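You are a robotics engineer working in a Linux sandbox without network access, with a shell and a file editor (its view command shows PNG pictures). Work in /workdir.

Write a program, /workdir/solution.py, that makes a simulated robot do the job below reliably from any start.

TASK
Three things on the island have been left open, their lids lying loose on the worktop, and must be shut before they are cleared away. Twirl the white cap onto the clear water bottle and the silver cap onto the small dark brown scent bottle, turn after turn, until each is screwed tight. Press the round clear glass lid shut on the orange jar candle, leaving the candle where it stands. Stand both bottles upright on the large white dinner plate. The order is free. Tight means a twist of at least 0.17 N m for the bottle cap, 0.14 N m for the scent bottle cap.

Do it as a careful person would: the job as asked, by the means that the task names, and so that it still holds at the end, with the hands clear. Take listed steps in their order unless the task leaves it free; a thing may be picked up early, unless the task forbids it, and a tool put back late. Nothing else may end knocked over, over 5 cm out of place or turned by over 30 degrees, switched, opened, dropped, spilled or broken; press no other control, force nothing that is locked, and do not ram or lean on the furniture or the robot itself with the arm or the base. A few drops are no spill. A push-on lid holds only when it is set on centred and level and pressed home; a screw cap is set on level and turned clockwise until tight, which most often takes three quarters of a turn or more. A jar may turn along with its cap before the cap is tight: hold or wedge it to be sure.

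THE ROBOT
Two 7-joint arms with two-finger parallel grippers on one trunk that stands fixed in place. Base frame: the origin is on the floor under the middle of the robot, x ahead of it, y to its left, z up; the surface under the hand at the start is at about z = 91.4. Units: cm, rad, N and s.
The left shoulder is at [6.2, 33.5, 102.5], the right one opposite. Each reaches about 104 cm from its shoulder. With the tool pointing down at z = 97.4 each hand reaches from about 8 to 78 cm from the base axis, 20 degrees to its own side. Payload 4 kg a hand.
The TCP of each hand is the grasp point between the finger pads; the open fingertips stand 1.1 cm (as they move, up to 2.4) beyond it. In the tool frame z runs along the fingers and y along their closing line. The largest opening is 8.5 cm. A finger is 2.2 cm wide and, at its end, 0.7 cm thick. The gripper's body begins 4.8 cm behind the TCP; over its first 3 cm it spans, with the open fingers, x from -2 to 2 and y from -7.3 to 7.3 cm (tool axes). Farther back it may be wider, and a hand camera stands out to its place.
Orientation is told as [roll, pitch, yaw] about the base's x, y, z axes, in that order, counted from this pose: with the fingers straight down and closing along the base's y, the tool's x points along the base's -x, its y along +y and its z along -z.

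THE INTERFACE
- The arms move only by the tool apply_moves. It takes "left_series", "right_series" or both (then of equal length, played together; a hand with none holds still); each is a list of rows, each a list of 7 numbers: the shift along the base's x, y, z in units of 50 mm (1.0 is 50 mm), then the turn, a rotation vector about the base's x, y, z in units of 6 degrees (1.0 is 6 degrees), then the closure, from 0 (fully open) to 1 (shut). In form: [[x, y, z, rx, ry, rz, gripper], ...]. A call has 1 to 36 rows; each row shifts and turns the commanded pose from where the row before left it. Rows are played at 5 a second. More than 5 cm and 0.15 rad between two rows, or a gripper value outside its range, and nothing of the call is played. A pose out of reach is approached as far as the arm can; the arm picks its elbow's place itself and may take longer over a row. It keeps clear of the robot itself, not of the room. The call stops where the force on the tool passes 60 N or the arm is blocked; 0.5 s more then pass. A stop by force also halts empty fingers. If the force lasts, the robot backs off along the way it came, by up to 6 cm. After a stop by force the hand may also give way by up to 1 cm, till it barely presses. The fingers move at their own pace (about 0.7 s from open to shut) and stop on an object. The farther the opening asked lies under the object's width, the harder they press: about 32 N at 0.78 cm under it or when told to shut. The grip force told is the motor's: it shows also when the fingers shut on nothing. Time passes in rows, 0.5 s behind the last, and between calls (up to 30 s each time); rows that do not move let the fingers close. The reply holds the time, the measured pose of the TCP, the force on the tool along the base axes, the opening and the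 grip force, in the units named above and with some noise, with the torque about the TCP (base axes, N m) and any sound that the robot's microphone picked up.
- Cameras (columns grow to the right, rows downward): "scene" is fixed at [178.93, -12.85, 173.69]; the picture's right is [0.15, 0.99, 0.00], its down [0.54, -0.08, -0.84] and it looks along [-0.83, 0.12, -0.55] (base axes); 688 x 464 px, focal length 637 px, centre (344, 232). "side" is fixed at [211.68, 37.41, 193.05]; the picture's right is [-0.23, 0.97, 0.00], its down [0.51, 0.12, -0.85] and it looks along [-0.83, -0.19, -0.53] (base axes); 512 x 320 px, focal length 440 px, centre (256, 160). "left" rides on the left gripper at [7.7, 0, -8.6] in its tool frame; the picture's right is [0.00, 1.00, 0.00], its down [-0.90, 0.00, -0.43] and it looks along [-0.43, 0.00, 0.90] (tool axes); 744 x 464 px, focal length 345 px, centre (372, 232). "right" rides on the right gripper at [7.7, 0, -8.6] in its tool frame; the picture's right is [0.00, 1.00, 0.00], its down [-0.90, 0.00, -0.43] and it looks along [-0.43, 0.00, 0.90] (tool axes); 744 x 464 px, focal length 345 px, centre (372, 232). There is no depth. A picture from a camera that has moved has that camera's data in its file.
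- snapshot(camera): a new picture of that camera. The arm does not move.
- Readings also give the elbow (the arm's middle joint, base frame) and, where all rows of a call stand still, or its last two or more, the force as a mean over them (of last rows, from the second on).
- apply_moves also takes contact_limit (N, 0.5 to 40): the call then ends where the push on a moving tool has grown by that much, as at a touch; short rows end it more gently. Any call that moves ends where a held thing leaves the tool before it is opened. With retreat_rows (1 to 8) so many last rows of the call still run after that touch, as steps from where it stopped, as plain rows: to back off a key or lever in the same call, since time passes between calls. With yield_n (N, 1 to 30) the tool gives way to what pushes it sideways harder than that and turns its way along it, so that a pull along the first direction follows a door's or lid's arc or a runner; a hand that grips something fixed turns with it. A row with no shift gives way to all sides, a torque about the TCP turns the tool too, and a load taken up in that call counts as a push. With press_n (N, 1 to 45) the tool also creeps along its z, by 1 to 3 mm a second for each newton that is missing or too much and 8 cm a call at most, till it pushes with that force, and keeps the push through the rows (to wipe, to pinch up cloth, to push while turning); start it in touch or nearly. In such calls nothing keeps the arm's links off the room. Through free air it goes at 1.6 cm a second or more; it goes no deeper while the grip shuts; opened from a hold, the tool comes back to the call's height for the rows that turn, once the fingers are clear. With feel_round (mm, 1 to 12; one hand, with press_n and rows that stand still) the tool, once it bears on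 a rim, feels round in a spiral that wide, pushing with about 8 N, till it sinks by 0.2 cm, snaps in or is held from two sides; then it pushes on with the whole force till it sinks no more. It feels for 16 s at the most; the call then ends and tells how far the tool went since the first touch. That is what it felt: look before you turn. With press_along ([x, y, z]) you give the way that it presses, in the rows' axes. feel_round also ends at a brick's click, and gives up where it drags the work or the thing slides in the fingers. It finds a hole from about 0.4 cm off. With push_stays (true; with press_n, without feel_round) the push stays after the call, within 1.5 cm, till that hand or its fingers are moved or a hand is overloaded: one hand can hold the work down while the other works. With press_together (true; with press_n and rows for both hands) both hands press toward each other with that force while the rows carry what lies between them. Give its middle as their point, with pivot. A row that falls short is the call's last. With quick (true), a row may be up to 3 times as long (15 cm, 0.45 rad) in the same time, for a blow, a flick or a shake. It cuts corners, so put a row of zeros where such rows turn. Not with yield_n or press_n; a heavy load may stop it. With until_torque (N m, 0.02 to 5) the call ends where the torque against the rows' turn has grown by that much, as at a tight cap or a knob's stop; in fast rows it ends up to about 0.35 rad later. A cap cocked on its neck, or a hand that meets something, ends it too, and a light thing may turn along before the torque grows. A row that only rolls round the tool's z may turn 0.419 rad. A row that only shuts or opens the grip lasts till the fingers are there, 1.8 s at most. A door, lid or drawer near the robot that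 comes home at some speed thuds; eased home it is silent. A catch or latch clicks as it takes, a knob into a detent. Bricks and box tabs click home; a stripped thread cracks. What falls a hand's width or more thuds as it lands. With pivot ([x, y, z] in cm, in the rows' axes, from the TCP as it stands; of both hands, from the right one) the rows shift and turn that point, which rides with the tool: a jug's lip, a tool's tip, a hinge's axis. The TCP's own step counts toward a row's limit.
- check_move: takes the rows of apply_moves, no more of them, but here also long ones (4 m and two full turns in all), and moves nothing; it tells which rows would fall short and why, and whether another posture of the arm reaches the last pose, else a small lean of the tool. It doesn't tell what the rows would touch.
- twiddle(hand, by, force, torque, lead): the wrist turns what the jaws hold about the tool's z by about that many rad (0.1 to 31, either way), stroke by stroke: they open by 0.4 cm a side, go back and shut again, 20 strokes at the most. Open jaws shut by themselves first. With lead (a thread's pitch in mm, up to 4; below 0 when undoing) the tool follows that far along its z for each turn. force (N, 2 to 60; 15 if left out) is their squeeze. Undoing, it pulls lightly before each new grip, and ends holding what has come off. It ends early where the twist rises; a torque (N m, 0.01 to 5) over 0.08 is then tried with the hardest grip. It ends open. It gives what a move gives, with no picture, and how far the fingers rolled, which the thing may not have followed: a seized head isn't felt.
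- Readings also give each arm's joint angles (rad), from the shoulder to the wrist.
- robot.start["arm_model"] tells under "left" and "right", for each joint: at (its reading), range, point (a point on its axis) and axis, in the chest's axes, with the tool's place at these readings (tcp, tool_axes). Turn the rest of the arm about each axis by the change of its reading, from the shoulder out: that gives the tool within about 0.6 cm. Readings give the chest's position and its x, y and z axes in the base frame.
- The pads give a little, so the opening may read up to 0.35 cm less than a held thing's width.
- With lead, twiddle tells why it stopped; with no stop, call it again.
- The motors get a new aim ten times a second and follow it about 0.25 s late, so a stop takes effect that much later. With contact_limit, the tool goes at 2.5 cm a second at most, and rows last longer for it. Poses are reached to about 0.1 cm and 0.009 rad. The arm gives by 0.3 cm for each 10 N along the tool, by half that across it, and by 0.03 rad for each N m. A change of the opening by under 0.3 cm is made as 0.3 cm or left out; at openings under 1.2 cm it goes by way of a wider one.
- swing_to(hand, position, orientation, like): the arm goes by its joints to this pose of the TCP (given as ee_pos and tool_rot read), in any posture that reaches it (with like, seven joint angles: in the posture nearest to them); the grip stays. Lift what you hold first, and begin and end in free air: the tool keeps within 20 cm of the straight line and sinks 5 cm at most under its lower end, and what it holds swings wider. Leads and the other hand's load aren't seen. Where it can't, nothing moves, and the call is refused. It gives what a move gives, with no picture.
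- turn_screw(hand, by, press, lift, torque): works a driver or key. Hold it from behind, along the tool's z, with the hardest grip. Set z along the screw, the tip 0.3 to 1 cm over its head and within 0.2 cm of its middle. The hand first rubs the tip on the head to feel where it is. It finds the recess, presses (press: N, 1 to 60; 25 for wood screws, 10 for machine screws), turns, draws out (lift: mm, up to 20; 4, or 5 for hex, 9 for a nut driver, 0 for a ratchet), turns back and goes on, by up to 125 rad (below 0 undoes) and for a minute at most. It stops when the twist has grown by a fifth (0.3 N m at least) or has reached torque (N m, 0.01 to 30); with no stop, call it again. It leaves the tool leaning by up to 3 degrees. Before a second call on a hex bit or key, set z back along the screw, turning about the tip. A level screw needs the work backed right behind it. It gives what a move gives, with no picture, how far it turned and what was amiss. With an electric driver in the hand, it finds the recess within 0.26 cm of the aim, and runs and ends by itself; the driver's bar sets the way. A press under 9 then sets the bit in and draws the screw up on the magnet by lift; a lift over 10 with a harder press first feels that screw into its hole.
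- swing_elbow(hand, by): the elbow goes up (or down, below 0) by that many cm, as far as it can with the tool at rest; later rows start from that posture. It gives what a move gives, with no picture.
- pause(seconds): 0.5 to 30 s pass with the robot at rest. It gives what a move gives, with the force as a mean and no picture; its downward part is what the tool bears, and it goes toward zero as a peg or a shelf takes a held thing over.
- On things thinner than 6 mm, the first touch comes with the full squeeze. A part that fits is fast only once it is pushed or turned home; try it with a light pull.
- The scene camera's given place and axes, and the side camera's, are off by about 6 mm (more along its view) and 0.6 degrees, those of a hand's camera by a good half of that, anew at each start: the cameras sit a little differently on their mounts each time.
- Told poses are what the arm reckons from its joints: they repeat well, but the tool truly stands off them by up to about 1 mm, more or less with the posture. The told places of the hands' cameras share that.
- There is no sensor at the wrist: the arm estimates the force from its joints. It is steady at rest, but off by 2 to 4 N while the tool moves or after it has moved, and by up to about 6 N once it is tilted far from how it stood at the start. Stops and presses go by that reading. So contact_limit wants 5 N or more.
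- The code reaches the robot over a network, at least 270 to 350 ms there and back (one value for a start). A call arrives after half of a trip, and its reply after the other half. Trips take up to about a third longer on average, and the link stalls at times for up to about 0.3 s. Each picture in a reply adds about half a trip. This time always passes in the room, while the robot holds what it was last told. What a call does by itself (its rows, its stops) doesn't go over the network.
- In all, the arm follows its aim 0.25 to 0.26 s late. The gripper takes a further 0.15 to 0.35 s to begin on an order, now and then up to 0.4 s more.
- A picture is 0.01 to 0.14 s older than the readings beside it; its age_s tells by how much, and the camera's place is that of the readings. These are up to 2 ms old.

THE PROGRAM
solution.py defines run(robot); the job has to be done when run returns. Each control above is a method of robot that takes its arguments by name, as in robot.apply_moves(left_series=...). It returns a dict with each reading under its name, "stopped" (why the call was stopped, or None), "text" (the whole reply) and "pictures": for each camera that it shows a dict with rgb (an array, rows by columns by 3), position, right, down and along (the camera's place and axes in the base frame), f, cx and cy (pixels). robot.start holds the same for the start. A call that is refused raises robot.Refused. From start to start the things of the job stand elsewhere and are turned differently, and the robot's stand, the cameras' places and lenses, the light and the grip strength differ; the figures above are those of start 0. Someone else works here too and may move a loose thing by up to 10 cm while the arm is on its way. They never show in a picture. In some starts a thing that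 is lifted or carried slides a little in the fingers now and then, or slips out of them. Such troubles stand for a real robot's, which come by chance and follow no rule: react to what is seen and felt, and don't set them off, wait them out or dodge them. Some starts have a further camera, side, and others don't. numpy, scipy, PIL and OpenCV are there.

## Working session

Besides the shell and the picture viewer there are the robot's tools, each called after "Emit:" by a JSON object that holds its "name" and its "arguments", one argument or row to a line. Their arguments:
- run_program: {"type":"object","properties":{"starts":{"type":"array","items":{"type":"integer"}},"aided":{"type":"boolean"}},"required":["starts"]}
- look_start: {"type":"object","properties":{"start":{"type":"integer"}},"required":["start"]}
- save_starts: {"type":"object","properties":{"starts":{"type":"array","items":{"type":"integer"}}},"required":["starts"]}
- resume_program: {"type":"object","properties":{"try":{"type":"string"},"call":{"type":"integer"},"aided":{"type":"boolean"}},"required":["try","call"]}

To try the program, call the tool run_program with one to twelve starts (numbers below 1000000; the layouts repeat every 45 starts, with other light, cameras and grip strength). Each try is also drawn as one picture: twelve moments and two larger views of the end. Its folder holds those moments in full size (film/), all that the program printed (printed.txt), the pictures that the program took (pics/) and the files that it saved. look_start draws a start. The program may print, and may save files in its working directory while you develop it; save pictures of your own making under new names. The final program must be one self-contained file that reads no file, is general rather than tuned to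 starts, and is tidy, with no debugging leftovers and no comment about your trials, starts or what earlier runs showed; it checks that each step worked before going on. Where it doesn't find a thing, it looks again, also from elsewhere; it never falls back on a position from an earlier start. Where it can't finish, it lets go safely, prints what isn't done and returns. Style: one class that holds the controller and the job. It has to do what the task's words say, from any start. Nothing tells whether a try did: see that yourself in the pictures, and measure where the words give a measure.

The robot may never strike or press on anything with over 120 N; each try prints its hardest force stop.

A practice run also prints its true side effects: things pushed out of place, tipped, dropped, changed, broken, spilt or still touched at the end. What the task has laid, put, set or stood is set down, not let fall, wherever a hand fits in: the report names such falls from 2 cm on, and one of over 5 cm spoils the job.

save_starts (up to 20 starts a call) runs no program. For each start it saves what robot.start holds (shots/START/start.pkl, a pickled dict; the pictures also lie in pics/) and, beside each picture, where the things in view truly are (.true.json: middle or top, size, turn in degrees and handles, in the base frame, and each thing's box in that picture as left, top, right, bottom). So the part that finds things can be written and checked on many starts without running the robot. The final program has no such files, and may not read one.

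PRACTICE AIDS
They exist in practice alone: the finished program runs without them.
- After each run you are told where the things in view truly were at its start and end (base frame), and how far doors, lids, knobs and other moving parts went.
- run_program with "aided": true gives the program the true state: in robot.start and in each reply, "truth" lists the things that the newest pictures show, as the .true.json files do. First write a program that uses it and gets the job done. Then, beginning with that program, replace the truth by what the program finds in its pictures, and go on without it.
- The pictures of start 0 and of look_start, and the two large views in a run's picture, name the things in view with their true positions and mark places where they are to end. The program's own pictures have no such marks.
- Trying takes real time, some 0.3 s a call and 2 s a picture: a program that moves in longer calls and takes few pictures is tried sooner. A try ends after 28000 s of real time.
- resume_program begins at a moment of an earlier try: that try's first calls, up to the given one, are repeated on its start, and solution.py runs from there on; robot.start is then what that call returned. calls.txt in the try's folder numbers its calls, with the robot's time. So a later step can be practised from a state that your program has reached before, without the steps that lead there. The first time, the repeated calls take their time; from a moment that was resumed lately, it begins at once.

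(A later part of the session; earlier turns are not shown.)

```bash
cd /workdir; cat src/a_head.py src/b_motion.py
```

```text
"""Shut the two bottles and the jar candle, and stand the bottles on the plate.

One hand holds a bottle from the side, where it stands, while the other twirls its cap on from
above. The glass lid is wider than the jaws, so it is scooped up and pinched by its rim. Things are
found by fitting their known outlines to the pictures. Units: cm, rad, N.
"""
import itertools
from collections import namedtuple
from contextlib import contextmanager

import cv2
import numpy as np
from scipy.optimize import least_squares
from scipy.spatial import Delaunay
from scipy.spatial.transform import Rotation

LEFT, RIGHT = "left", "right"
OTHER = {LEFT: RIGHT, RIGHT: LEFT}
UP = np.array([0.0, 0.0, 1.0])
TOOL_DOWN = np.diag([-1.0, 1.0, -1.0])
WORKTOP = 91.4
FLIGHT_Z = WORKTOP + 33.0
FULL_OPENING = 8.53
SIDEWAYS, DOWNWARD = np.radians(11), np.pi / 2

WATER, SCENT, CANDLE, PLATE = "water bottle", "scent bottle", "jar candle", "dinner plate"
WHITE_CAP, SILVER_CAP, LID = "white cap", "silver cap", "glass lid"

Pose = namedtuple("Pose", "p R")
# way: legs from flying height to the gripping pose; angles: the arm's joints at their end.
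Grip = namedtuple("Grip", "hand way angles heading width")
Size = namedtuple("Size", "radius height")
SIZE = {
    WATER: Size(3.3, 18.3), SCENT: Size(3.7, 12.4), CANDLE: Size(5.05, 11.3), PLATE: Size(13.4, 2.5),
    WHITE_CAP: Size(1.58, 1.2), SILVER_CAP: Size(1.35, 1.6), LID: Size(5.05, 2.15),
}

# side, top: the TCP's height and the bottle's width in a grip from there; seat: how far the cap
# sinks over the neck before it is turned; tight: the twist that the cap needs, in N m.
Bottle = namedtuple("Bottle", "cap side top seat tight")
BOTTLES = {
    WATER: Bottle(WHITE_CAP, (7.6, 6.1), (19.0, 2.9), 0.65, 0.17),
    SCENT: Bottle(SILVER_CAP, (5.5, 4.45), (8.7, 4.45), 1.05, 0.14),
}
SCENT_LENGTH = 7.1
THREAD_LEAD_MM = 3.0
PLATE_FLOOR, SLOT_RADIUS = 0.6, 3.95
LIFTS = (2.5, 6.7, 10.5, 17.0, 24.0)
SLIDE_ALLOWANCE = 3.3
SCOOP_OPENING, RIM_THICKNESS = 3.2, 1.05
PLUG_RADIUS, PLUG_HEIGHT = 3.9, 1.1


class Setback(Exception):
    """A step did not work out; the job looks again and takes the step anew."""


def level(heading):
    return np.array([np.cos(heading), np.sin(heading), 0.0])


def frame(heading, pitch, roll=0.0):
    """Tool axes with the fingers along heading, pitch below level; at roll 0 the camera is on top."""
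    z = level(heading) * np.cos(pitch) - UP * np.sin(pitch)
    x = level(heading) * np.sin(pitch) + UP * np.cos(pitch)
    return np.column_stack([x, level(heading - np.pi / 2), z]) @ spin(UP * roll)


def spin(vector):
    return cv2.Rodrigues(np.asarray(vector, float))[0]


def turn_between(a, b):
    return Rotation.from_matrix(b @ a.T).as_rotvec()


def wrap(angle, period=2 * np.pi):
    return (angle + period / 2) % period - period / 2


def fan(most, step):
    """Angles to either side, up to so many degrees, the smallest first."""
    return np.radians(sorted(range(-most, most + 1, step), key=abs))


def heading_of(vector):
    return np.arctan2(vector[1], vector[0])


def apart(a, b):
    return np.hypot(a[0] - b[0], a[1] - b[1])


def shifted(pose, by):
    return Pose(pose.p + by, pose.R)


def legs(poses, step, turn_step):
    """The poses along straight legs through the given ones, without the first."""
    way = []
    for a, b in zip(poses, poses[1:]):
        shift, turn = b.p - a.p, turn_between(a.R, b.R)
        count = int(max(np.linalg.norm(shift) / step, np.linalg.norm(turn) / turn_step)) + 1
        way += [Pose(a.p + shift * t, spin(turn * t) @ a.R) for t in np.arange(1, count + 1) / count]
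    return way


def fingertip(opening):
    """How far the fingertips stand beyond the TCP; the fingers swing on 5.75 cm links."""
    return np.sqrt(5.75 ** 2 - (opening / 2 - 0.57) ** 2) - 3.3


class Job:
    """The controller and the job."""

    def __init__(self, robot):
        self.robot = robot
        self.state = robot.start
        self.arms = {hand: self.read_arm(hand) for hand in OTHER}
        self.closure = {LEFT: 0.0, RIGHT: 0.0}
        self.held = {LEFT: None, RIGHT: None}
        self.place, self.yaw, self.area = {}, 0.0, None
        self.shut = set()
        self.snapped = self.wary = False

    # ---------------------------------------------------------------- model of the arms

    def read_arm(self, hand):
        model = self.robot.start["arm_model"][hand]
        chest, axes = np.array(self.state["chest position"]), np.array(self.state["chest axes"])
        points = np.array(model["point"]) @ axes + chest
        tool = Pose(np.array(model["tcp"]) @ axes + chest, (np.array(model["tool_axes"]) @ axes).T)
        return {
            "at": np.array(model["at"]), "range": np.array(model["range"]), "points": points,
            "axes": np.array(model["axis"]) @ axes, "tool": tool,
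            "shoulder": np.array([*points[0, :2], points[1, 2]]),
            "lengths": np.linalg.norm(np.diff([*points[1::2], tool.p], axis=0), axis=1),
        }

    def forward(self, hand, angles):
        """The tool's pose, and each joint's place and axis, at these joint angles."""
        arm = self.arms[hand]
        R, offset, points, axes = np.eye(3), np.zeros(3), [], []
        for point, axis, change in zip(arm["points"], arm["axes"], angles - arm["at"]):
            points.append(R @ point + offset)
            axes.append(R @ axis)
            R = R @ spin(axis * change)
            offset = points[-1] - R @ point
        return Pose(R @ arm["tool"].p + offset, R @ arm["tool"].R), np.array(points), np.array(axes)

    def within_range(self, hand, angles):
        low, high = self.arms[hand]["range"].T
        spare = np.array([0.1, 0.1, 0.1, 0.05, 0.15, 0.06, 0.15]) + 0.07 * self.wary
        return bool(np.all((angles > low + spare) & (angles < high - spare)) and angles[3] > 0.4 + 0.1 * self.wary)

    def posture(self, hand, pose):
        """Joint angles that give this pose with the elbow up, or None."""
        arm = self.arms[hand]
        upper, fore, tool = arm["lengths"]
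        wrist = pose.p - tool * pose.R[:, 2] - arm["shoulder"]
        span = np.linalg.norm(wrist)
        if not upper - fore < span < upper + fore:
            return None
        bend = np.arccos((span ** 2 - upper ** 2 - fore ** 2) / (2 * upper * fore))
        lean = np.arccos(wrist[2] / span) - np.arcsin(fore * np.sin(bend) / span)
        forearm = frame(heading_of(wrist), lean + bend - np.pi / 2)
        a, b, c = Rotation.from_matrix(forearm.T @ pose.R @ spin([1e-6, 0, 0])).as_euler("ZYZ")
        if abs(a) + abs(c) > abs(wrap(a + np.pi)) + abs(wrap(c + np.pi)):
            a, b, c = wrap(a + np.pi), -b, wrap(c + np.pi)
        side = -np.sign(arm["axes"][0][2])
        angles = np.array([-side * heading_of(wrist), lean, 0.0, bend, side * a, -b, side * c])
        return angles if self.within_range(hand, angles) else None

    def follow(self, hand, angles, goal):
        """The joint angles that the arm takes on a short step to goal: it moves its joints least."""
        for _ in range(8):
            pose, points, axes = self.forward(hand, angles)
            error = np.r_[(goal.p - pose.p) / 50, cv2.Rodrigues(goal.R @ pose.R.T)[0].ravel()]
            if np.linalg.norm(error) < 4e-3:
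                return (angles, points) if self.within_range(hand, angles) else (None, None)
            jacobian = np.vstack([np.cross(axes, pose.p - points).T / 50, axes.T])
            angles = angles + jacobian.T @ np.linalg.solve(jacobian @ jacobian.T + 1e-4 * np.eye(6), error)
        return None, None

    @staticmethod
    def hand_balls(opening):
        """Balls (x, y, z, radius in the tool's frame) that fill the gripper, its camera and the wrist."""
        half, tip = opening / 2, fingertip(opening)
        side = [(0, half, tip - 1.0, 1.1), (0, half + 0.6, tip - 3.0, 1.2), (0, half + 1.7, tip - 5.2, 1.5),
                (0, 4.3 + 0.25 * half, -7.3, 1.8), (6.0, 2.5, -16.5, 2.8)]
        middle = [(7.2, 0, -9.6, 2.6), (0, 0, -9.5, 3.8), (0, 0, -13.5, 4.2)]
        middle += [(0, 0, z, 4.7) for z in (-18, -22, -26, -31)]
        return np.array(side + [(x, -y, z, r) for x, y, z, r in side] + middle, float)

    @staticmethod
    def arm_balls(points):
        shoulder, elbow, wrist = points[1::2]
        along = np.linspace(0, 1, 6)[:-1, None]
        centres = np.vstack([shoulder + along * (elbow - shoulder), elbow + along * (wrist - elbow)])
        return np.column_stack([centres, np.full(len(centres), 5.2)])

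    @staticmethod
    def carried(balls, poses):
        places, turns = map(np.array, zip(*poses))
        centres = (balls[:, :3] @ turns.transpose(0, 2, 1) + places[:, None]).reshape(-1, 3)
        return np.column_stack([centres, np.tile(balls[:, 3], len(poses))])

    def columns(self, without):
        """Upright cylinders (x, y, radius, top) round the things that stand about, and the trunk."""
        columns = [(*self.state["chest position"][:2], 8.0, np.inf)]
        for name, foot in self.place.items():
            if name not in without:
                columns.append((*foot[:2], SIZE[name].radius, foot[2] + SIZE[name].height + 0.4 * (name in self.shut)))
        return np.array(columns)

    def gap(self, balls, without):
        """The least distance from any of the balls to a thing."""
        x, y, radius, top = self.columns(without).T[:, :, None]
        beside = np.hypot(balls[:, 0] - x, balls[:, 1] - y) - radius - 0.5 * self.wary
        return (np.hypot(np.maximum(beside, 0), np.maximum(balls[:, 2] - top, 0)) - balls[:, 3]).min()

    def body(self, hand, angles, opening):
        """Balls round the whole arm at these joint angles; the first ten are its upper arm and forearm."""
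        pose, points, _ = self.forward(hand, angles)
        return np.vstack([self.arm_balls(points), self.carried(self.hand_balls(opening), [pose])])

    def trace(self, hand, poses, opening, without=(), room=1.0, angles=None, load=(), beside=None):
        """The joint angles at the end of straight legs through the poses; None if the way is not clear.

        The arm begins at angles, or with its elbow up. load: balls round what the hand holds.
        beside: balls round the other arm, where that is not parked.
        """
        angles = self.posture(hand, poses[0]) if angles is None else angles
        if angles is None:
            return None
        way = legs(poses, 2.0, 0.12)
        swept = self.carried(np.vstack([self.hand_balls(opening), *load]), way)
        if self.gap(swept, without) < room:
            return None
        links = []
        for pose in way[::-2][::-1]:
            angles, points = self.follow(hand, angles, pose)
            if angles is None or points[3, 2] < WORKTOP + 20:
                return None
            links.append(self.arm_balls(points))
        links = np.vstack(links)
        if self.gap(links, without) < room + 1.5:
            return None
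        if beside is not None:
            balls = np.vstack([swept, links])
            if (np.linalg.norm(balls[:, None, :3] - beside[:, :3], axis=2) - beside[:, 3] - balls[:, 3:]).min() < 2.5:
                return None
        return angles

    # ---------------------------------------------------------------- moving

    def call(self, control, **arguments):
        try:
            self.state = getattr(self.robot, control)(**arguments)
        except self.robot.Refused as refusal:
            raise Setback(f"{control} was refused: {refusal}") from refusal
        self.snapped |= "snap" in self.state["text"].partition("heard")[2]
        return self.state

    def pose(self, hand):
        turn = Rotation.from_euler("xyz", self.state[f"{hand}_tool_rot"]).as_matrix()
        return Pose(np.array(self.state[f"{hand}_ee_pos"]), turn @ TOOL_DOWN)

    def angles(self, hand):
        return np.array(self.state[f"{hand}_joint angles"])

    def opening(self, hand):
        return float(np.clip(self.state[f"{hand}_opening"], 0.0, FULL_OPENING))

    def bearing(self, hand, point):
        return heading_of(point - self.arms[hand]["shoulder"])

    def nearest_first(self, name):
        return sorted(OTHER, key=lambda hand: apart(self.arms[hand]["shoulder"], self.place[name]))

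    def play(self, hand, poses, pace, **options):
        """Move along straight legs at pace cm a row; tell why the move stopped, if it did."""
        way = [self.pose(hand)] + legs([self.pose(hand), *poses], pace, np.clip(0.05 * pace, 0.03, 0.14))
        rows = [[*((b.p - a.p) / 5).tolist(), *(np.degrees(turn_between(a.R, b.R)) / 6).tolist(), self.closure[hand]]
                for a, b in zip(way, way[1:])]
        for first in range(0, len(rows), 36):
            stopped = self.call("apply_moves", **{f"{hand}_series": rows[first:first + 36]}, **options)["stopped"]
            if stopped:
                return stopped
        return None

    def go(self, hand, *poses, pace=4.0):
        stopped = self.play(hand, poses, pace)
        if stopped or np.linalg.norm(self.pose(hand).p - poses[-1].p) > 1.2:
            raise Setback(f"the {hand} hand did not arrive: {stopped or 'it fell short'}")

    def settle(self, hand, pose, within):
        """Take up what the joints have left over of a move to this pose."""
        for _ in range(3):
            if np.linalg.norm(self.pose(hand).p - pose.p) > within:
                self.go(hand, pose, pace=1.0)

    def lower(self, hand, by, pace=0.2):
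        """Go down by so much at most; tell whether something was touched."""
        stopped = self.play(hand, [shifted(self.pose(hand), -by * UP)], pace, contact_limit=6.0)
        if stopped and "force" not in stopped:
            raise Setback(f"the {hand} hand was stopped on its way down: {stopped}")
        return bool(stopped)

    def stand_still(self, hand, rows, **options):
        return self.call("apply_moves", **{f"{hand}_series": [[0.0] * 6 + [self.closure[hand]]] * rows}, **options)

    def set_jaws(self, hand, opening):
        closure = float(np.clip(1 - opening / FULL_OPENING, 0.0, 1.0))
        if abs(closure - self.closure[hand]) > 0.01 or abs(opening - self.opening(hand)) > 0.3:
            self.closure[hand] = closure
            self.stand_still(hand, 1)

    def aloft(self, hand, pose):
        """The pose at flying height over this one; it leans or draws in where the reach asks for that."""
        bearing = self.bearing(hand, pose.p)
        leans = np.radians(range(0, 50, 10)) if pose.R[2, 2] < -0.7 else [0.0]
        for inward, lean in itertools.product(range(0, 40, 4), leans):
            above = Pose(np.array([*pose.p[:2], max(pose.p[2], FLIGHT_Z)]) - inward * level(bearing),
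                         spin(level(bearing - np.pi / 2) * lean) @ pose.R)
            angles = self.posture(hand, above)
            if angles is not None and angles[3] > 0.55:
                return above
        return shifted(pose, max(FLIGHT_Z - pose.p[2], 0) * UP)

    def rise(self, hand):
        now = self.pose(hand)
        if now.p[2] < FLIGHT_Z - 4:
            self.play(hand, [self.aloft(hand, now)], 4.5)
        if self.pose(hand).p[2] < FLIGHT_Z - 8:
            raise Setback(f"the {hand} hand does not come up")

    def fly(self, hand, goal):
        """Go over all things to a pose at flying height, and arrive with the elbow up."""
        self.rise(hand)
        angles = self.posture(hand, goal)
        if angles is None:
            raise Setback(f"the {hand} hand cannot reach {goal.p.round()}")
        straight = self.trace(hand, [self.pose(hand), goal], FULL_OPENING, room=3.0, angles=self.angles(hand))
        if straight is not None and np.abs(straight - angles).max() < 0.45:
            self.play(hand, [goal], 4.8)
        if np.abs(self.angles(hand) - angles).max() > 0.6 or np.linalg.norm(self.pose(hand).p - goal.p) > 1.0:
            try:
                self.swing(hand, goal, angles)
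            except Setback:
                for stop in np.linspace(self.angles(hand), angles, 4)[1:-1]:
                    pose = self.forward(hand, stop)[0]
                    self.swing(hand, shifted(pose, max(FLIGHT_Z - pose.p[2], 0) * UP), stop)
                self.swing(hand, goal, angles)
        if np.linalg.norm(turn_between(self.pose(hand).R, goal.R)) > 0.05:
            self.go(hand, goal)

    def swing(self, hand, goal, angles):
        orientation = Rotation.from_matrix(goal.R @ TOOL_DOWN @ spin([1e-6, 1e-6, 0])).as_euler("xyz")
        reply = self.call("swing_to", hand=hand, position=goal.p.tolist(), orientation=orientation.tolist(),
                          like=angles.tolist())
        if reply["stopped"]:
            raise Setback(f"the {hand} arm was stopped: {reply['stopped']}")

    def park(self, hand):
        """Take the arm out of the other one's way, beside its own shoulder."""
        shoulder = self.arms[hand]["shoulder"]
        heading = np.sign(shoulder[1]) * np.radians(50)
        spot = np.array([*shoulder[:2], FLIGHT_Z + 4]) + 36 * level(heading)
        if np.linalg.norm(self.pose(hand).p - spot) > 2:
            self.fly(hand, Pose(spot, frame(heading, np.radians(75))))
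```

```bash
cd /workdir; cat src/d_plan.py
```

```text
    # ---------------------------------------------------------------- planning

    @contextmanager
    def supposing(self, name, foot, yaw=None, wary=False):
        """Plan for a while as if the thing stood there; wary plans keep wider margins."""
        before = self.place[name], self.yaw, self.wary
        self.place[name], self.yaw, self.wary = foot, self.yaw if yaw is None else yaw, wary
        try:
            yield
        finally:
            self.place[name], self.yaw, self.wary = before

    def on_plate(self, name):
        return apart(self.place[name], self.place[PLATE]) < SLOT_RADIUS + 1.5

    def free_spots(self, name, room):
        """Free places on the stretch of worktop that the things span, the nearest to this thing first."""
        low, high = self.area.min_bound, self.area.max_bound
        grid = np.mgrid[low[0]:high[0]:4.0, low[1]:high[1]:4.0].reshape(2, -1).T
        grid = np.vstack([self.place[name][:2], grid])
        grid = grid[self.area.find_simplex(grid) >= 0]
        columns = self.columns((name,))
        gaps = np.linalg.norm(grid[:, None] - columns[:, :2], axis=2) - columns[:, 2]
        grid = grid[gaps.min(axis=1) > SIZE[name].radius + room]
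        grid = grid[np.argsort(np.linalg.norm(grid - self.place[name][:2], axis=1))]
        return [np.array([x, y, WORKTOP]) for x, y in grid]

    def load_balls(self, name, pose):
        """Balls, in the tool's frame, round a thing that the hand grips at pose; a bottle may slide down."""
        (radius, height), foot = SIZE[name], self.place[name]
        lowest = 0.5 - SLIDE_ALLOWANCE * (name in BOTTLES)
        balls = [(*(foot + (radius - 0.5) * level(a) + z * UP), 0.5)
                 for a in np.arange(12) * np.pi / 6 for z in {lowest, 0.5}]
        balls = np.array(balls + [(*(foot + z * UP), radius) for z in np.arange(radius, height - 1, 3.0)])
        balls[:, :3] = (balls[:, :3] - pose.p) @ pose.R
        return balls

    def plan_carry(self, name, grip, goal, lift, beside=None):
        """Legs that lift a gripped thing so high over the worktop and bring it over or up to goal."""
        hand, start = grip.hand, grip.way[-1]
        load = [self.load_balls(name, start)]
        lifted = shifted(start, max(WORKTOP + lift - self.place[name][2], 0) * UP)
        over = Pose(np.array([*goal.p[:2], max(lifted.p[2], goal.p[2])]), goal.R)
        balls = np.vstack([self.hand_balls(grip.width), *load])
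        room = min(0.8, self.gap(self.carried(balls, [lifted]), (name,)) - 0.1)
        if room < 0 or self.gap(self.carried(balls, [over]), (name,)) < min(room, 0.5):
            return None
        angles = self.trace(hand, [start, lifted], grip.width, self.place, 0.0, grip.angles, beside=beside)
        if angles is None or self.posture(hand, over) is None:
            return None
        across = level(heading_of(over.p - lifted.p) + np.pi / 2)
        turn = turn_between(start.R, goal.R)
        for swerve, share in itertools.product((0, -8, 8, -16, 16, -24, 24), (0.5, 0.0, 1.0)):
            via = Pose((lifted.p + over.p) / 2 + swerve * across, spin(turn * share) @ start.R)
            if swerve and self.area.find_simplex(via.p[:2]) < 0:
                continue
            way = [lifted, via, over]
            if self.trace(hand, way, grip.width, (name,), min(room, 0.5), angles, load, beside) is not None:
                return way
        return None

    def grip_pose(self, name, foot, R):
        """The pose that grips a thing; on a cap the fingertips are just above its lower edge."""
        if name in BOTTLES:
            return Pose(foot + (BOTTLES[name].top if R[2, 2] < -0.7 else BOTTLES[name].side)[0] * UP, R)
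        lean = np.hypot(R[0, 2], R[1, 2])
        return Pose(foot + (0.2 + 1.1 * lean) * UP - fingertip(2 * SIZE[name].radius) * R[:, 2], R)

    @staticmethod
    def gape(name, width):
        """The opening with which the fingers come to a thing and leave it."""
        return min(width + (3.0 if name in BOTTLES else 1.8), FULL_OPENING)

    def plan_approach(self, hand, name, pose, width, room, beside=None):
        """Legs from flying height to a gripping pose, which also serve to leave it, and the joints there."""
        if name not in BOTTLES or pose.R[2, 2] < -0.7:
            steps = [-(7.0 if name == SCENT else 3.5) * pose.R[:, 2]]
        else:
            steps = [-back * level(heading_of(pose.R[:, 2])) + 1.5 * UP for back in (8.0, 4.0)]
        without = (name, PLATE) if apart(pose.p, self.place[PLATE]) < 8 else (name,)
        for step in steps if self.posture(hand, pose) is not None else ():
            ready = shifted(pose, step)
            if self.gap(self.carried(self.hand_balls(self.gape(name, width)), [ready, pose]), without) >= room:
                way = [self.aloft(hand, ready), ready, pose]
                angles = self.trace(hand, way, self.gape(name, width), without, room, beside=beside)
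                if angles is not None:
                    return way, angles
        return None

    def plan_grips(self, hand, name, pitch, beside=None):
        """Ways to take a bottle or a cap with the fingers at this pitch, the best first."""
        foot = self.place[name]
        bearing = self.bearing(hand, foot)
        if name in BOTTLES:
            width = (BOTTLES[name].side if pitch == SIDEWAYS else BOTTLES[name].top)[1]
        else:
            width = 2 * SIZE[name].radius
        options = [(bearing + turn, width) for turn in (fan(120, 12) if pitch == SIDEWAYS else fan(160, 20))]
        if name == SCENT:
            options = [(self.yaw, width), (self.yaw + np.pi, width)]
            options += [(self.yaw + side * np.pi / 2, SCENT_LENGTH) for side in (-1, 1) if pitch == SIDEWAYS]
            options.sort(key=lambda option: abs(wrap(option[0] - bearing)) + 0.3 * option[1])
        for room in (2.0, 0.8):
            for heading, width in list(options):
                pose = self.grip_pose(name, foot, frame(heading, pitch))
                found = self.plan_approach(hand, name, pose, width, room, beside)
                if found:
                    options.remove((heading, width))
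                    yield Grip(hand, *found, heading, width)

    def plan_move(self, name, targets, grips=None, lifts=LIFTS):
        """A grip, and the lowest legs that carry the thing to above one of the targets (foot, yaw or None)."""
        if grips is None:
            pitches = (SIDEWAYS, DOWNWARD) if name in BOTTLES else (DOWNWARD, np.radians(72), np.radians(55))
            grips = [grip for pitch, hand in itertools.product(pitches, OTHER)
                     for grip in itertools.islice(self.plan_grips(hand, name, pitch), 2)]
        goals = []
        for (foot, yaw), grip in itertools.product(targets, grips):
            start = grip.way[-1]
            radial = wrap(self.bearing(grip.hand, foot) - grip.heading)
            for aside in fan(90, 18) if yaw is None else wrap(yaw - self.yaw - radial, np.pi) + fan(180, 180):
                turn = spin((radial + aside) * UP)
                goal = Pose(foot + turn @ (start.p - self.place[name]), turn @ start.R)
                angles = self.posture(grip.hand, goal)
                if angles is not None:
                    strain = abs(aside) + np.linalg.norm(goal.p - start.p) / 20 + max(0.9 - angles[3], 0)
                    goals.append((strain + 0.5 * (start.R[2, 2] < -0.7) + 0.3 * (grip.width == SCENT_LENGTH), grip, goal))
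        goals.sort(key=lambda option: option[0])
        goals = list(itertools.islice(
            ((grip, goal) for _, grip, goal in goals if self.plan_approach(grip.hand, name, goal, grip.width, 0.6)), 12))
        for lift, (grip, goal) in itertools.product(lifts, goals):
            way = self.plan_carry(name, grip, goal, lift)
            if way:
                return grip, way, goal
        return None

    def stations(self, name, suits):
        """Free places (foot, yaw or None) for a bottle at which suits() holds with something to spare."""
        for foot in self.free_spots(name, 4.5):
            yaws = [self.bearing(hand, foot) + turn for turn in fan(35, 35) for hand in OTHER]
            for yaw in yaws if name == SCENT else [None]:
                with self.supposing(name, foot, yaw, wary=True):
                    good = suits()
                if good:
                    yield foot, yaw

    def plan_shift(self, name, suits):
        """A move of a bottle to a nearby station, and a low one if there is any."""
        stations, targets = self.stations(name, suits), []
        while len(targets) < 40 and (more := list(itertools.islice(stations, 5))):
            targets += more
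            plan = self.plan_move(name, more, lifts=LIFTS[:2])
            if plan:
                return plan
        return self.plan_move(name, targets)

    def twirl_pose(self, hand, name, neck):
        """The pose in which the held cap just meets the neck."""
        return self.grip_pose(BOTTLES[name].cap, neck, frame(self.bearing(hand, neck), DOWNWARD))

    def plan_capping(self, name):
        """A side grip on the bottle, where it stands, beside which the other hand can fetch and twirl the cap."""
        cap = BOTTLES[name].cap
        sweep = np.array([(*(radius * level(a) + z * UP), size) for a in np.arange(12) * np.pi / 6
                          for radius, z, size in ((7.2, -9.6, 2.6), (3.5, -3.0, 2.0))])
        for capper in self.nearest_first(cap):
            on = self.twirl_pose(capper, name, self.place[name] + SIZE[name].height * UP)
            way = [shifted(on, 6 * UP), shifted(on, -1.5 * UP)]
            if self.trace(capper, way, 4.0, (name,), 1.5, load=[sweep]) is None:
                continue
            for hold in itertools.islice(self.plan_grips(OTHER[capper], name, SIDEWAYS), 2):
                arm = self.body(hold.hand, hold.angles, hold.width)
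                if self.trace(capper, way, 4.0, (name,), 1.5, beside=arm[:10]) is not None:
                    if self.plan_fetch(capper, name, arm):
                        return hold
        return None

    def plan_fetch(self, hand, name, arm):
        """A grip on the bottle's cap, and legs that carry it to where the hand's camera sees the neck."""
        cap = BOTTLES[name].cap
        on = self.twirl_pose(hand, name, self.place[name] + SIZE[name].height * UP)
        watch = shifted(on, 3.0 * UP - 3.0 * on.R[:, 0])
        for grip in itertools.islice(self.plan_grips(hand, cap, DOWNWARD, arm), 2):
            for lift in LIFTS:
                way = self.plan_carry(cap, grip, watch, lift, arm)
                if way:
                    return grip, [*way, watch]
        return None

    def plan_plating(self, name, grips=None):
        """A move onto the plate: the first bottle goes to its far side, the second across from it."""
        centre = self.place[PLATE] + PLATE_FLOOR * UP
        there = [self.place[other] for other in BOTTLES if other != name and self.on_plate(other)]
        if there:
            sides = heading_of(centre - there[0]) + fan(12, 12)
            feet = [there[0] + 2 * SLOT_RADIUS * level(side) for side in sides]
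        else:
            feet = [centre + SLOT_RADIUS * level(self.bearing(LEFT, centre) + side) for side in fan(15, 15)]
        return self.plan_move(name, [(np.array([*foot[:2], centre[2]]), None) for foot in feet], grips)

    @staticmethod
    def finger_pose(tip, heading, pitch, roll, opening):
        """The pose, with one finger above the other, that has the inner edge of the lower one's end at tip."""
        R = frame(heading, pitch, roll)
        return Pose(tip - R @ [0, np.sign(roll) * opening / 2, fingertip(opening)], R)

    def scoop_legs(self, foot, heading, roll):
        """Down before the lid, in under its rim, up with the rim until it lies flat on the finger."""
        stages = ((8.0, 4.0, 33), (6.5, 0.75, 33), (3.7, 0.75, 33), (2.7, 2.2, 18))
        return [self.finger_pose(foot - before * level(heading) + height * UP, heading, np.radians(pitch), roll,
                                 SCOOP_OPENING) for before, height, pitch in stages]

    def lid_pose(self, foot, heading, roll):
        """The pose that holds the lid level with its underside at foot."""
        tip = foot - (PLUG_RADIUS + 0.25) * level(heading) + PLUG_HEIGHT * UP
        return self.finger_pose(tip, heading, 0.0, roll, RIM_THICKNESS)

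    def plan_lid(self, hand):
        """The scoop's heading and roll, and legs that carry the lid from there to above the jar."""
        foot, mouth = self.place[LID], self.place[CANDLE] + SIZE[CANDLE].height * UP
        for room, turn, roll in itertools.product((2.0, 0.7), fan(105, 15), (np.pi / 2, -np.pi / 2)):
            heading = self.bearing(hand, foot) + turn
            scoop = self.scoop_legs(foot, heading, roll)
            raised = foot + 1.5 * level(heading) + LIFTS[1] * UP
            way = [self.aloft(hand, scoop[0]), *scoop, self.lid_pose(raised, heading, roll)]
            if self.gap(np.array([[*(foot + 2.5 * level(heading) + UP), SIZE[LID].radius]]), (LID,)) < 0.5:
                continue
            angles = self.trace(hand, way, SCOOP_OPENING, (LID,), room)
            for final in self.bearing(hand, mouth) + fan(105, 15) if angles is not None else ():
                on, over = (self.lid_pose(mouth + z * UP, final, roll) for z in (-0.4, 2.5))
                out = shifted(on, -3.0 * level(final))
                if self.trace(hand, [over, on, out, shifted(out, 6 * UP)], 1.7, (LID, CANDLE), room) is None:
                    continue
                with self.supposing(LID, raised):
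                    for lift in (LIFTS[1], 13.8, LIFTS[-1]):
                        carry = self.plan_carry(LID, Grip(hand, way, angles, heading, RIM_THICKNESS), over, lift)
                        if carry:
                            return heading, roll, [way[-1], *carry, over]
        return None

    def plan_press(self, hand):
        """Legs that bring the shut fingers' lower edge onto the middle of the lid on the jar."""
        top = self.place[LID] + SIZE[LID].height * UP
        for pitch, turn in itertools.product(np.radians((80, 65, 50, 40, 30, 22, 15)), fan(90, 15)):
            R = frame(self.bearing(hand, top) + turn, pitch)
            touch = Pose(top - R @ [-1.1, 0, fingertip(0.0)], R)
            ready = shifted(touch, 6 * UP)
            angles = self.posture(hand, ready)
            if angles is not None and angles[3] > 0.5:
                way = [self.aloft(hand, ready), ready, touch]
                if self.trace(hand, way, 0.0, (LID, CANDLE), 1.5) is not None:
                    return way
        return None
```

```bash
cd /workdir; cat src/e_job.py src/aid.py
```

```text
    # ---------------------------------------------------------------- taking and setting down

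    def holds(self, hand, width):
        return abs(self.opening(hand) - width) < 0.5 and self.state[f"{hand}_finger_force"] > 6

    def check_hold(self, hand):
        """Follow the held thing's place, and make sure that the fingers still have it."""
        name, width, offset = self.held[hand]
        now = self.pose(hand)
        self.place[name] = now.p + now.R @ offset
        if not self.holds(hand, width):
            raise Setback(f"the {hand} hand does not hold the {name} as it should")

    def shut_on(self, hand, name, width):
        self.set_jaws(hand, width - 0.8)
        now = self.pose(hand)
        self.held[hand] = name, width, (self.place[name] - now.p) @ now.R
        self.check_hold(hand)

    def take(self, name, grip):
        """Come to a thing, looking on the way, and shut the jaws on it."""
        hand, (above, ready, planned) = grip.hand, grip.way
        self.fly(hand, above)
        self.set_jaws(hand, self.gape(name, grip.width))
        self.watch(hand)
        self.go(hand, ready)
        foot = self.confirm(hand, name)
        turn = wrap(self.yaw - grip.heading, np.pi / 2) if name == SCENT else 0.0
        pose = self.grip_pose(name, foot, spin(turn * UP) @ planned.R)
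        self.go(hand, shifted(pose, ready.p - planned.p), shifted(pose, 0.1 * UP), pace=1.5)
        self.settle(hand, pose, 0.12)
        self.shut_on(hand, name, grip.width)

    def present_grip(self, hand):
        now = self.pose(hand)
        heading = heading_of(np.cross(UP, now.R[:, 1]))
        return Grip(hand, [now], self.angles(hand), heading, self.held[hand][1])

    def deliver(self, hand, way, goal):
        """Carry the held thing along these legs, set it down under their end, and leave it."""
        name, _, offset = self.held[hand]
        start = self.pose(hand)
        way = legs([start, *way], 2.0, 0.1)
        reach = SIZE[PLATE].radius + SIZE[name].radius + 1.5
        near = [apart(pose.p, self.place[PLATE]) < reach and pose.p[2] > way[-1].p[2] - 1 for pose in way]
        stop = near.index(True) if apart(goal.p, self.place[PLATE]) < 8 else 0
        for part in filter(None, (way[:stop], way[stop:])):
            before = self.pose(hand)
            try:
                self.go(hand, *part, pace=2.2)
            finally:
                self.yaw += turn_between(before.R, self.pose(hand).R)[2] * (name == SCENT)
            self.check_hold(hand)
            self.watch(hand)
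            slide = self.slide(hand, name)
            if slide > 1.0 and part[-1] is not way[-1]:
                raise Setback(f"the {name} has slid in the fingers")
        if self.pose(hand).p[2] > goal.p[2] + slide + 3:
            self.go(hand, shifted(goal, (slide + 2.5) * UP), pace=1.0)
        if not self.lower(hand, self.pose(hand).p[2] - goal.p[2] + 0.8, 0.3):
            raise Setback(f"the {name} found nothing to stand on")
        self.place[name] = goal.p + goal.R @ offset
        self.let_go(hand)

    def let_go(self, hand):
        """Open the fingers round a thing that stands by itself, and draw them back from it."""
        name, width, _ = self.held[hand]
        self.set_jaws(hand, self.gape(name, width))
        self.held[hand] = None
        now = self.pose(hand)
        found = self.plan_approach(hand, name, now, width, 0.0)
        self.go(hand, found[0][1] if found else shifted(now, -4 * now.R[:, 2]), pace=1.2)
        self.note(hand, name)
        self.rise(hand)

    def move(self, name, grip, way, goal):
        self.park(OTHER[grip.hand])
        self.take(name, grip)
        self.deliver(grip.hand, way, goal)

    # ---------------------------------------------------------------- the bottles

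    def set_cap_on(self, hand, name):
        """Bring the held cap down over the neck of the held bottle; tell where the hand met the neck."""
        seat = BOTTLES[name].seat
        watch = self.pose(hand)
        for _ in range(3):
            self.check_hold(hand)
            neck, offset = self.find_neck(hand, name)
            on = Pose(neck - watch.R @ offset, watch.R)
            self.go(hand, shifted(on, 1.5 * UP), shifted(on, 0.5 * UP), pace=1.0)
            self.settle(hand, shifted(on, 0.5 * UP), 0.08)
            self.note(hand, BOTTLES[name].cap, name)
            self.lower(hand, 0.5 + seat + 0.5)
            print("sunk", (on.p - self.pose(hand).p).round(2))
            if on.p[2] - self.pose(hand).p[2] < seat - 0.3:
                self.stand_still(hand, 3, press_n=8, feel_round=4)
                print("sunk", (on.p - self.pose(hand).p).round(2))
            self.note(hand, BOTTLES[name].cap, name)
            if abs(on.p[2] - self.pose(hand).p[2] - seat) < 0.3:
                return on
            self.go(hand, shifted(on, 1.5 * UP), watch, pace=1.0)
        raise Setback(f"the {BOTTLES[name].cap} does not go over the neck")

    def twirl(self, hand, name, on):
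        """Turn the cap until it is tight; one that binds at once is cocked, and is turned off again."""
        cap, _, _, seat, tight = BOTTLES[name]
        for _ in range(2):
            reply = self.call("twiddle", hand=hand, by=12.0, force=15, torque=tight + 0.15, lead=THREAD_LEAD_MM)
            if reply["stopped"]:
                break
        self.closure[hand] = 1 - self.opening(hand) / FULL_OPENING
        self.note(hand, cap, name)
        print("screwed", (on.p - self.pose(hand).p).round(2), reply["text"][-200:])
        if "torque asked" not in (reply["stopped"] or ""):
            raise Setback(f"the {cap} did not come tight")
        self.held[hand] = None
        self.shut.add(name)
        del self.place[cap]
        self.go(hand, shifted(self.pose(hand), 4 * UP), pace=1.5)

    def cap_bottle(self, name, hold):
        holder, capper = hold.hand, OTHER[hold.hand]
        self.park(capper)
        self.take(name, hold)
        self.note(holder, name)
        plan = self.plan_fetch(capper, name, self.body(holder, self.angles(holder), hold.width))
        if not plan:
            raise Setback(f"the {capper} hand cannot bring the {BOTTLES[name].cap}")
        self.take(BOTTLES[name].cap, plan[0])
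        self.go(capper, *plan[1], pace=2.5)
        self.twirl(capper, name, self.set_cap_on(capper, name))
        self.park(capper)
        self.check_hold(holder)
        plan = self.plan_plating(name, [self.present_grip(holder)])
        if plan:
            self.deliver(holder, *plan[1:])
        else:
            self.let_go(holder)

    def shut_a_bottle(self, names):
        """Cap one of these bottles, or first make that possible by moving the bottle or its cap."""
        for name in names:
            hold = self.plan_capping(name)
            if hold:
                return self.cap_bottle(name, hold)
            plan = self.plan_shift(name, lambda: self.plan_capping(name))
            if plan:
                return self.move(name, *plan)
        for name in names:
            cap = BOTTLES[name].cap
            plan = self.plan_move(cap, [(foot, None) for foot in self.free_spots(cap, 10.0)[1:7]])
            if plan:
                return self.move(cap, *plan)
        raise Setback(f"the hands find no way to cap the {names[0]}")

    def plate_bottle(self, name):
        """Take a shut bottle to the plate, or to a place from which it can be taken there."""
        plan = self.plan_plating(name) or self.plan_shift(name, lambda: self.plan_plating(name))
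        if not plan:
            raise Setback(f"no hand can bring the {name} to the plate")
        self.move(name, *plan)

    # ---------------------------------------------------------------- the candle

    def set_lid_on(self):
        for hand in self.nearest_first(LID):
            plan = self.plan_lid(hand)
            if plan:
                break
        else:
            raise Setback("no hand can bring the lid to the candle")
        heading, roll, way = plan
        self.park(OTHER[hand])
        self.inspect(hand, CANDLE)
        self.inspect(hand, LID)
        ready = self.scoop_legs(self.place[LID], heading, roll)[0]
        self.fly(hand, self.aloft(hand, ready))
        self.set_jaws(hand, SCOOP_OPENING)
        self.watch(hand)
        self.go(hand, ready)
        _, before, under, tipped = self.scoop_legs(self.confirm(hand, LID), heading, roll)
        self.go(hand, shifted(before, 0.2 * UP), pace=1.0)
        self.settle(hand, before, 0.1)
        self.go(hand, under, tipped, pace=0.4)
        self.set_jaws(hand, 0.0)
        level_grip = self.lid_pose(np.zeros(3), heading, roll)
        self.held[hand] = LID, RIM_THICKNESS, -level_grip.p @ level_grip.R
        self.check_hold(hand)
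        self.note(hand, LID)
        self.go(hand, way[0], pace=0.7)
        self.go(hand, *way[1:], pace=2.2)
        self.check_hold(hand)
        self.watch(hand)
        mouth = self.confirm(hand, CANDLE) + SIZE[CANDLE].height * UP
        R = way[-1].R
        on = Pose(mouth - R @ self.lid_in_hand(hand), R)
        self.settle(hand, shifted(on, 0.7 * UP), 0.08)
        self.note(hand, LID, CANDLE)
        self.lower(hand, 1.8)
        print("lid sunk", (on.p - self.pose(hand).p).round(2))
        self.note(hand, LID, CANDLE)
        on = shifted(self.pose(hand), 0.3 * UP)
        self.snapped = False
        self.closure[hand] = 1 - 1.7 / FULL_OPENING
        self.go(hand, on)
        self.held[hand] = None
        self.place[LID] = mouth - PLUG_HEIGHT * UP
        out = shifted(on, -3.0 * R[:, 2])
        self.go(hand, out, pace=0.3)
        self.note(hand, LID, CANDLE)
        self.go(hand, shifted(out, 6 * UP))

    def press_lid(self):
        for hand in self.nearest_first(CANDLE):
            way = self.plan_press(hand)
            if way:
                break
        else:
            raise Setback("no hand reaches the lid on the candle")
        self.park(OTHER[hand])
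        self.fly(hand, way[0])
        self.set_jaws(hand, FULL_OPENING)
        self.watch(hand)
        self.go(hand, way[1])
        self.note(hand, LID, CANDLE)
        self.set_jaws(hand, 0.0)
        self.go(hand, shifted(way[2], 1.5 * UP), pace=1.5)
        self.lower(hand, 2.2)
        print("touch", (self.pose(hand).p - way[2].p).round(2), self.snapped)
        for force in (14, 20, 26):
            self.stand_still(hand, 6, press_n=force, press_along=[0, 0, -1])
            if self.snapped:
                self.shut.add(CANDLE)
                break
        self.go(hand, way[1], pace=1.5)
        self.note(hand, LID, CANDLE)
        if CANDLE not in self.shut:
            raise Setback("the lid did not snap home")

    # ---------------------------------------------------------------- the job

    def put_down(self, hand):
        """Stand the held thing on the nearest free place."""
        name, width, offset = self.held[hand]
        now = self.pose(hand)
        self.place[name] = now.p + now.R @ offset
        if not self.holds(hand, width) or self.place[name][2] < WORKTOP + 0.4:
            self.place[name][2] = WORKTOP
            return self.let_go(hand)
        if name == LID:
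            raise Setback("LID PUT DOWN")
        plan = self.plan_move(name, [(foot, None) for foot in self.free_spots(name, 2.0)[:8]], [self.present_grip(hand)])
        if not plan:
            raise Setback(f"there is no place for the {name}")
        return self.deliver(hand, *plan[1:])

    def clear_hands(self):
        for hand in sorted(OTHER, key=lambda hand: -self.pose(hand).p[2]):
            if self.held[hand]:
                self.put_down(hand)
            now = self.pose(hand)
            if now.p[2] < FLIGHT_Z - 8:
                self.play(hand, [shifted(now, -3 * now.R[:, 2])], 1.5)
            self.rise(hand)

    def left_to_do(self):
        return ([f"the {name} is not shut" for name in (WATER, SCENT, CANDLE) if name not in self.shut]
                + [f"the {name} is not on the plate" for name in BOTTLES if not self.on_plate(name)])

    def next_step(self):
        """Do one step of what is left."""
        waiting = [name for name in BOTTLES if name in self.shut and not self.on_plate(name)]
        opened = [name for name in BOTTLES if name not in self.shut]
        if waiting:
            self.plate_bottle(waiting[0])
        elif opened:
            self.shut_a_bottle(opened)
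        elif apart(self.place[LID], self.place[CANDLE]) > 3:
            self.set_lid_on()
        else:
            self.press_lid()

    def run(self):
        self.survey()
        setbacks = 0
        for _ in range(24):
            if not self.left_to_do() or setbacks > 4:
                break
            try:
                self.next_step()
            except Setback as setback:
                print("Setback:", setback)
                setbacks += 1
                self.clear_hands()
                self.survey()
        for hand in OTHER:
            self.rise(hand)
        print("; ".join(self.left_to_do()) or "The job is done.")
import pickle, time
TRUE = {"water bottle": WATER, "room scent bottle": SCENT, "jar candle": CANDLE, "dinner plate": PLATE,
        "bottle cap": WHITE_CAP, "scent bottle cap": SILVER_CAP, "candle lid": LID}


class Logged(Job):
    count = 0

    def call(self, control, **arguments):
        t = time.time()
        try:
            r = super().call(control, **arguments)
        except Setback as e:
            print("   REFUSED", control, e); raise
        hand = arguments.get("hand") or next(k for k in arguments if "series" in k).split("_")[0]
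        extra = [x for x in r["text"].split("\n") if not x.startswith(("left_", "right_", "chest", "clock", "left joints", "right joints"))]
        opts = {k: v for k, v in arguments.items() if "series" not in k and k not in ("hand", "position", "orientation", "like")}
        self.count += 1
        print("  #%d t=%.0f %s %s %s p=%s w=%.2f gf=%.0f F=%s Tz=%.2f q=%s %s (%.0fs)" % (
            self.count, r["clock"], control, hand[0], opts or "", r[hand + "_ee_pos"], r[hand + "_opening"], r[hand + "_finger_force"],
            r[hand + "_ft_force"], r[hand + "_ft_torque"][2], np.round(r[hand + "_joint angles"], 1).tolist(),
            "; ".join(extra).replace("; the commanded pose now lies on the row's line, as far along as the tool got", "").replace("the force on the tool changed by as much as was asked", "touch"), time.time() - t))
        return r

    def shot(self, camera, tag):
        r = self.robot.snapshot(camera=camera)
        self.count += 1
        pic = r["pictures"][camera]
        truth = {TRUE[t["name"]]: t for t in r.get("truth", []) if t["name"] in TRUE}
        state = {k: v for k, v in self.state.items() if k not in ("pictures", "truth", "arm_model", "text")}
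        small = dict(pic, rgb=cv2.imencode(".png", pic["rgb"])[1])
        pickle.dump({"pic": small, "truth": truth, "state": state, "camera": camera, "tag": tag, "held": dict(self.held), "place": dict(self.place), "shut": set(self.shut)},
                    open("s_%03d_%s_%s.pkl" % (self.count, camera, tag.replace(" ", "-")), "wb"))
        return pic, truth


def true_foot(t):
    return np.array([*t["centre"][:2], t["foot_top_z"][0]])


class Aided(Logged):
    def take_truth(self, truth):
        moved = []
        for name, t in truth.items():
            if name in [h[0] for h in self.held.values() if h] or any(BOTTLES[b].cap == name for b in self.shut if b in BOTTLES):
                continue
            foot = true_foot(t)
            if name in self.place and (apart(foot, self.place[name]) > 0.7 or t["tilt"] > 5):
                print("MOVED", name, self.place[name].round(1), foot, "tilt", t["tilt"], "t", self.state["clock"])
                if apart(foot, self.place[name]) > 1.5:
                    moved.append(name)
            if t["tilt"] > 30:
                raise RuntimeError("toppled " + name)
            self.place[name] = foot
            if name == SCENT:
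                self.yaw = np.radians(t["yaw"])
        return moved

    def survey(self):
        first = self.area is None
        if first:
            self.rng = np.random.default_rng(int(abs(self.robot.start["pictures"]["scene"]["position"][0]) * 100))
            self.take_truth({TRUE[t["name"]]: t for t in self.robot.start["truth"] if t["name"] in TRUE})
            pickle.dump({c: dict(p, rgb=cv2.imencode(".png", p["rgb"])[1]) for c, p in self.robot.start["pictures"].items()}, open("start_pics.pkl", "wb"))
            pickle.dump({k: v for k, v in self.robot.start.items() if k != "pictures"}, open("start_state.pkl", "wb"))
        for hand in OTHER:
            side = np.sign(self.arms[hand]["shoulder"][1])
            for i, (x, y, z, heading, pitch) in enumerate([(42, 18, 134, -14, 62), (68, 12, 131, -14, 45)]):
                pose = Pose(np.array([x, side * y, z], float), frame(side * np.radians(heading), np.radians(pitch)))
                self.fly(hand, pose)
                self.set_jaws(hand, FULL_OPENING)
                self.take_truth(self.shot(hand, "survey")[1])
            if hand == LEFT:
                self.park(hand)
        for camera in ("scene", "side"):
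            if camera in self.robot.start["pictures"]:
                self.take_truth(self.shot(camera, "survey")[1])
        if first:
            self.area = Delaunay([p[:2] for p in self.place.values()] + [self.robot.start[h + "_ee_pos"][:2] for h in OTHER])
        print({k: v.round(1).tolist() for k, v in self.place.items()})

    def watch(self, hand):
        moved = self.take_truth(self.shot(hand, "watch")[1]) + self.take_truth(self.shot("scene", "watch")[1])
        if moved:
            raise Setback(f"{moved} has moved")

    def confirm(self, hand, name):
        moved = self.take_truth(self.shot(hand, "confirm " + name)[1])
        if moved:
            raise Setback(f"{moved} has moved")
        return self.place[name]

    def inspect(self, hand, name):
        target = self.place[name] + SIZE[name].height * UP
        bearing = self.bearing(hand, target)
        for pitch in np.radians((55, 40, 25, 10)):
            R = frame(bearing, pitch)
            pose = Pose(target - R @ [-3.0, 0, 14.0], R)
            pose = shifted(pose, max(FLIGHT_Z - 3 - pose.p[2], 0) * UP)
            if self.posture(hand, pose) is not None:
                self.fly(hand, pose)
                self.set_jaws(hand, FULL_OPENING)
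                return self.confirm(hand, name)

    def note(self, hand, *names):
        truth = self.shot(hand, "note " + names[0])[1]
        pose = self.pose(hand)
        for name in names:
            if name in truth:
                t = truth[name]
                print("   true", name, t["centre"], "yaw", t["yaw"], "tilt", t["tilt"], t["foot_top_z"], "in tool", ((np.array(t["centre"]) - pose.p) @ pose.R).round(2).tolist())
        self.truth = truth

    def slide(self, hand, name):
        self.note(hand, name)
        if name not in self.truth:
            return 0.0
        slide = self.place[name][2] - true_foot(self.truth[name])[2]
        if abs(slide) > 0.4 or self.truth[name]["tilt"] > 3:
            print("SLIDE", name, round(slide, 2), self.truth[name]["tilt"])
        return slide if name in BOTTLES and name in self.shut else 0.0

    tried = ()

    def find_neck(self, hand, name):
        cap = BOTTLES[name].cap
        self.note(hand, name, cap)
        pose = self.pose(hand)
        miss = level(self.rng.uniform(0, 7)) * self.rng.uniform(0.12, 0.35) * (name not in self.tried)
        self.tried += (name,)
        print("MISS", miss.round(2))
        return miss + true_foot(self.truth[name]) * [1, 1, 0] + (WORKTOP + SIZE[name].height) * UP, (true_foot(self.truth[cap]) - pose.p) @ pose.R

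    def lid_in_hand(self, hand):
        self.note(hand, LID)
        pose = self.pose(hand)
        miss = level(self.rng.uniform(0, 7)) * self.rng.uniform(0.2, 0.55)
        print("MISS", (miss @ pose.R).round(2))
        return (np.array(self.truth[LID]["centre"]) + miss - 1.07 * UP - pose.p) @ pose.R


def run(robot):
    job = Aided(robot)
    try:
        job.run()
    except (Setback, RuntimeError) as e:
        print("GAVE UP", e)
        for c in ("scene", LEFT, RIGHT):
            print({k: (t["centre"], t["tilt"]) for k, t in job.shot(c, "setback")[1].items()})
    print(" " * 3000 + "end")
```

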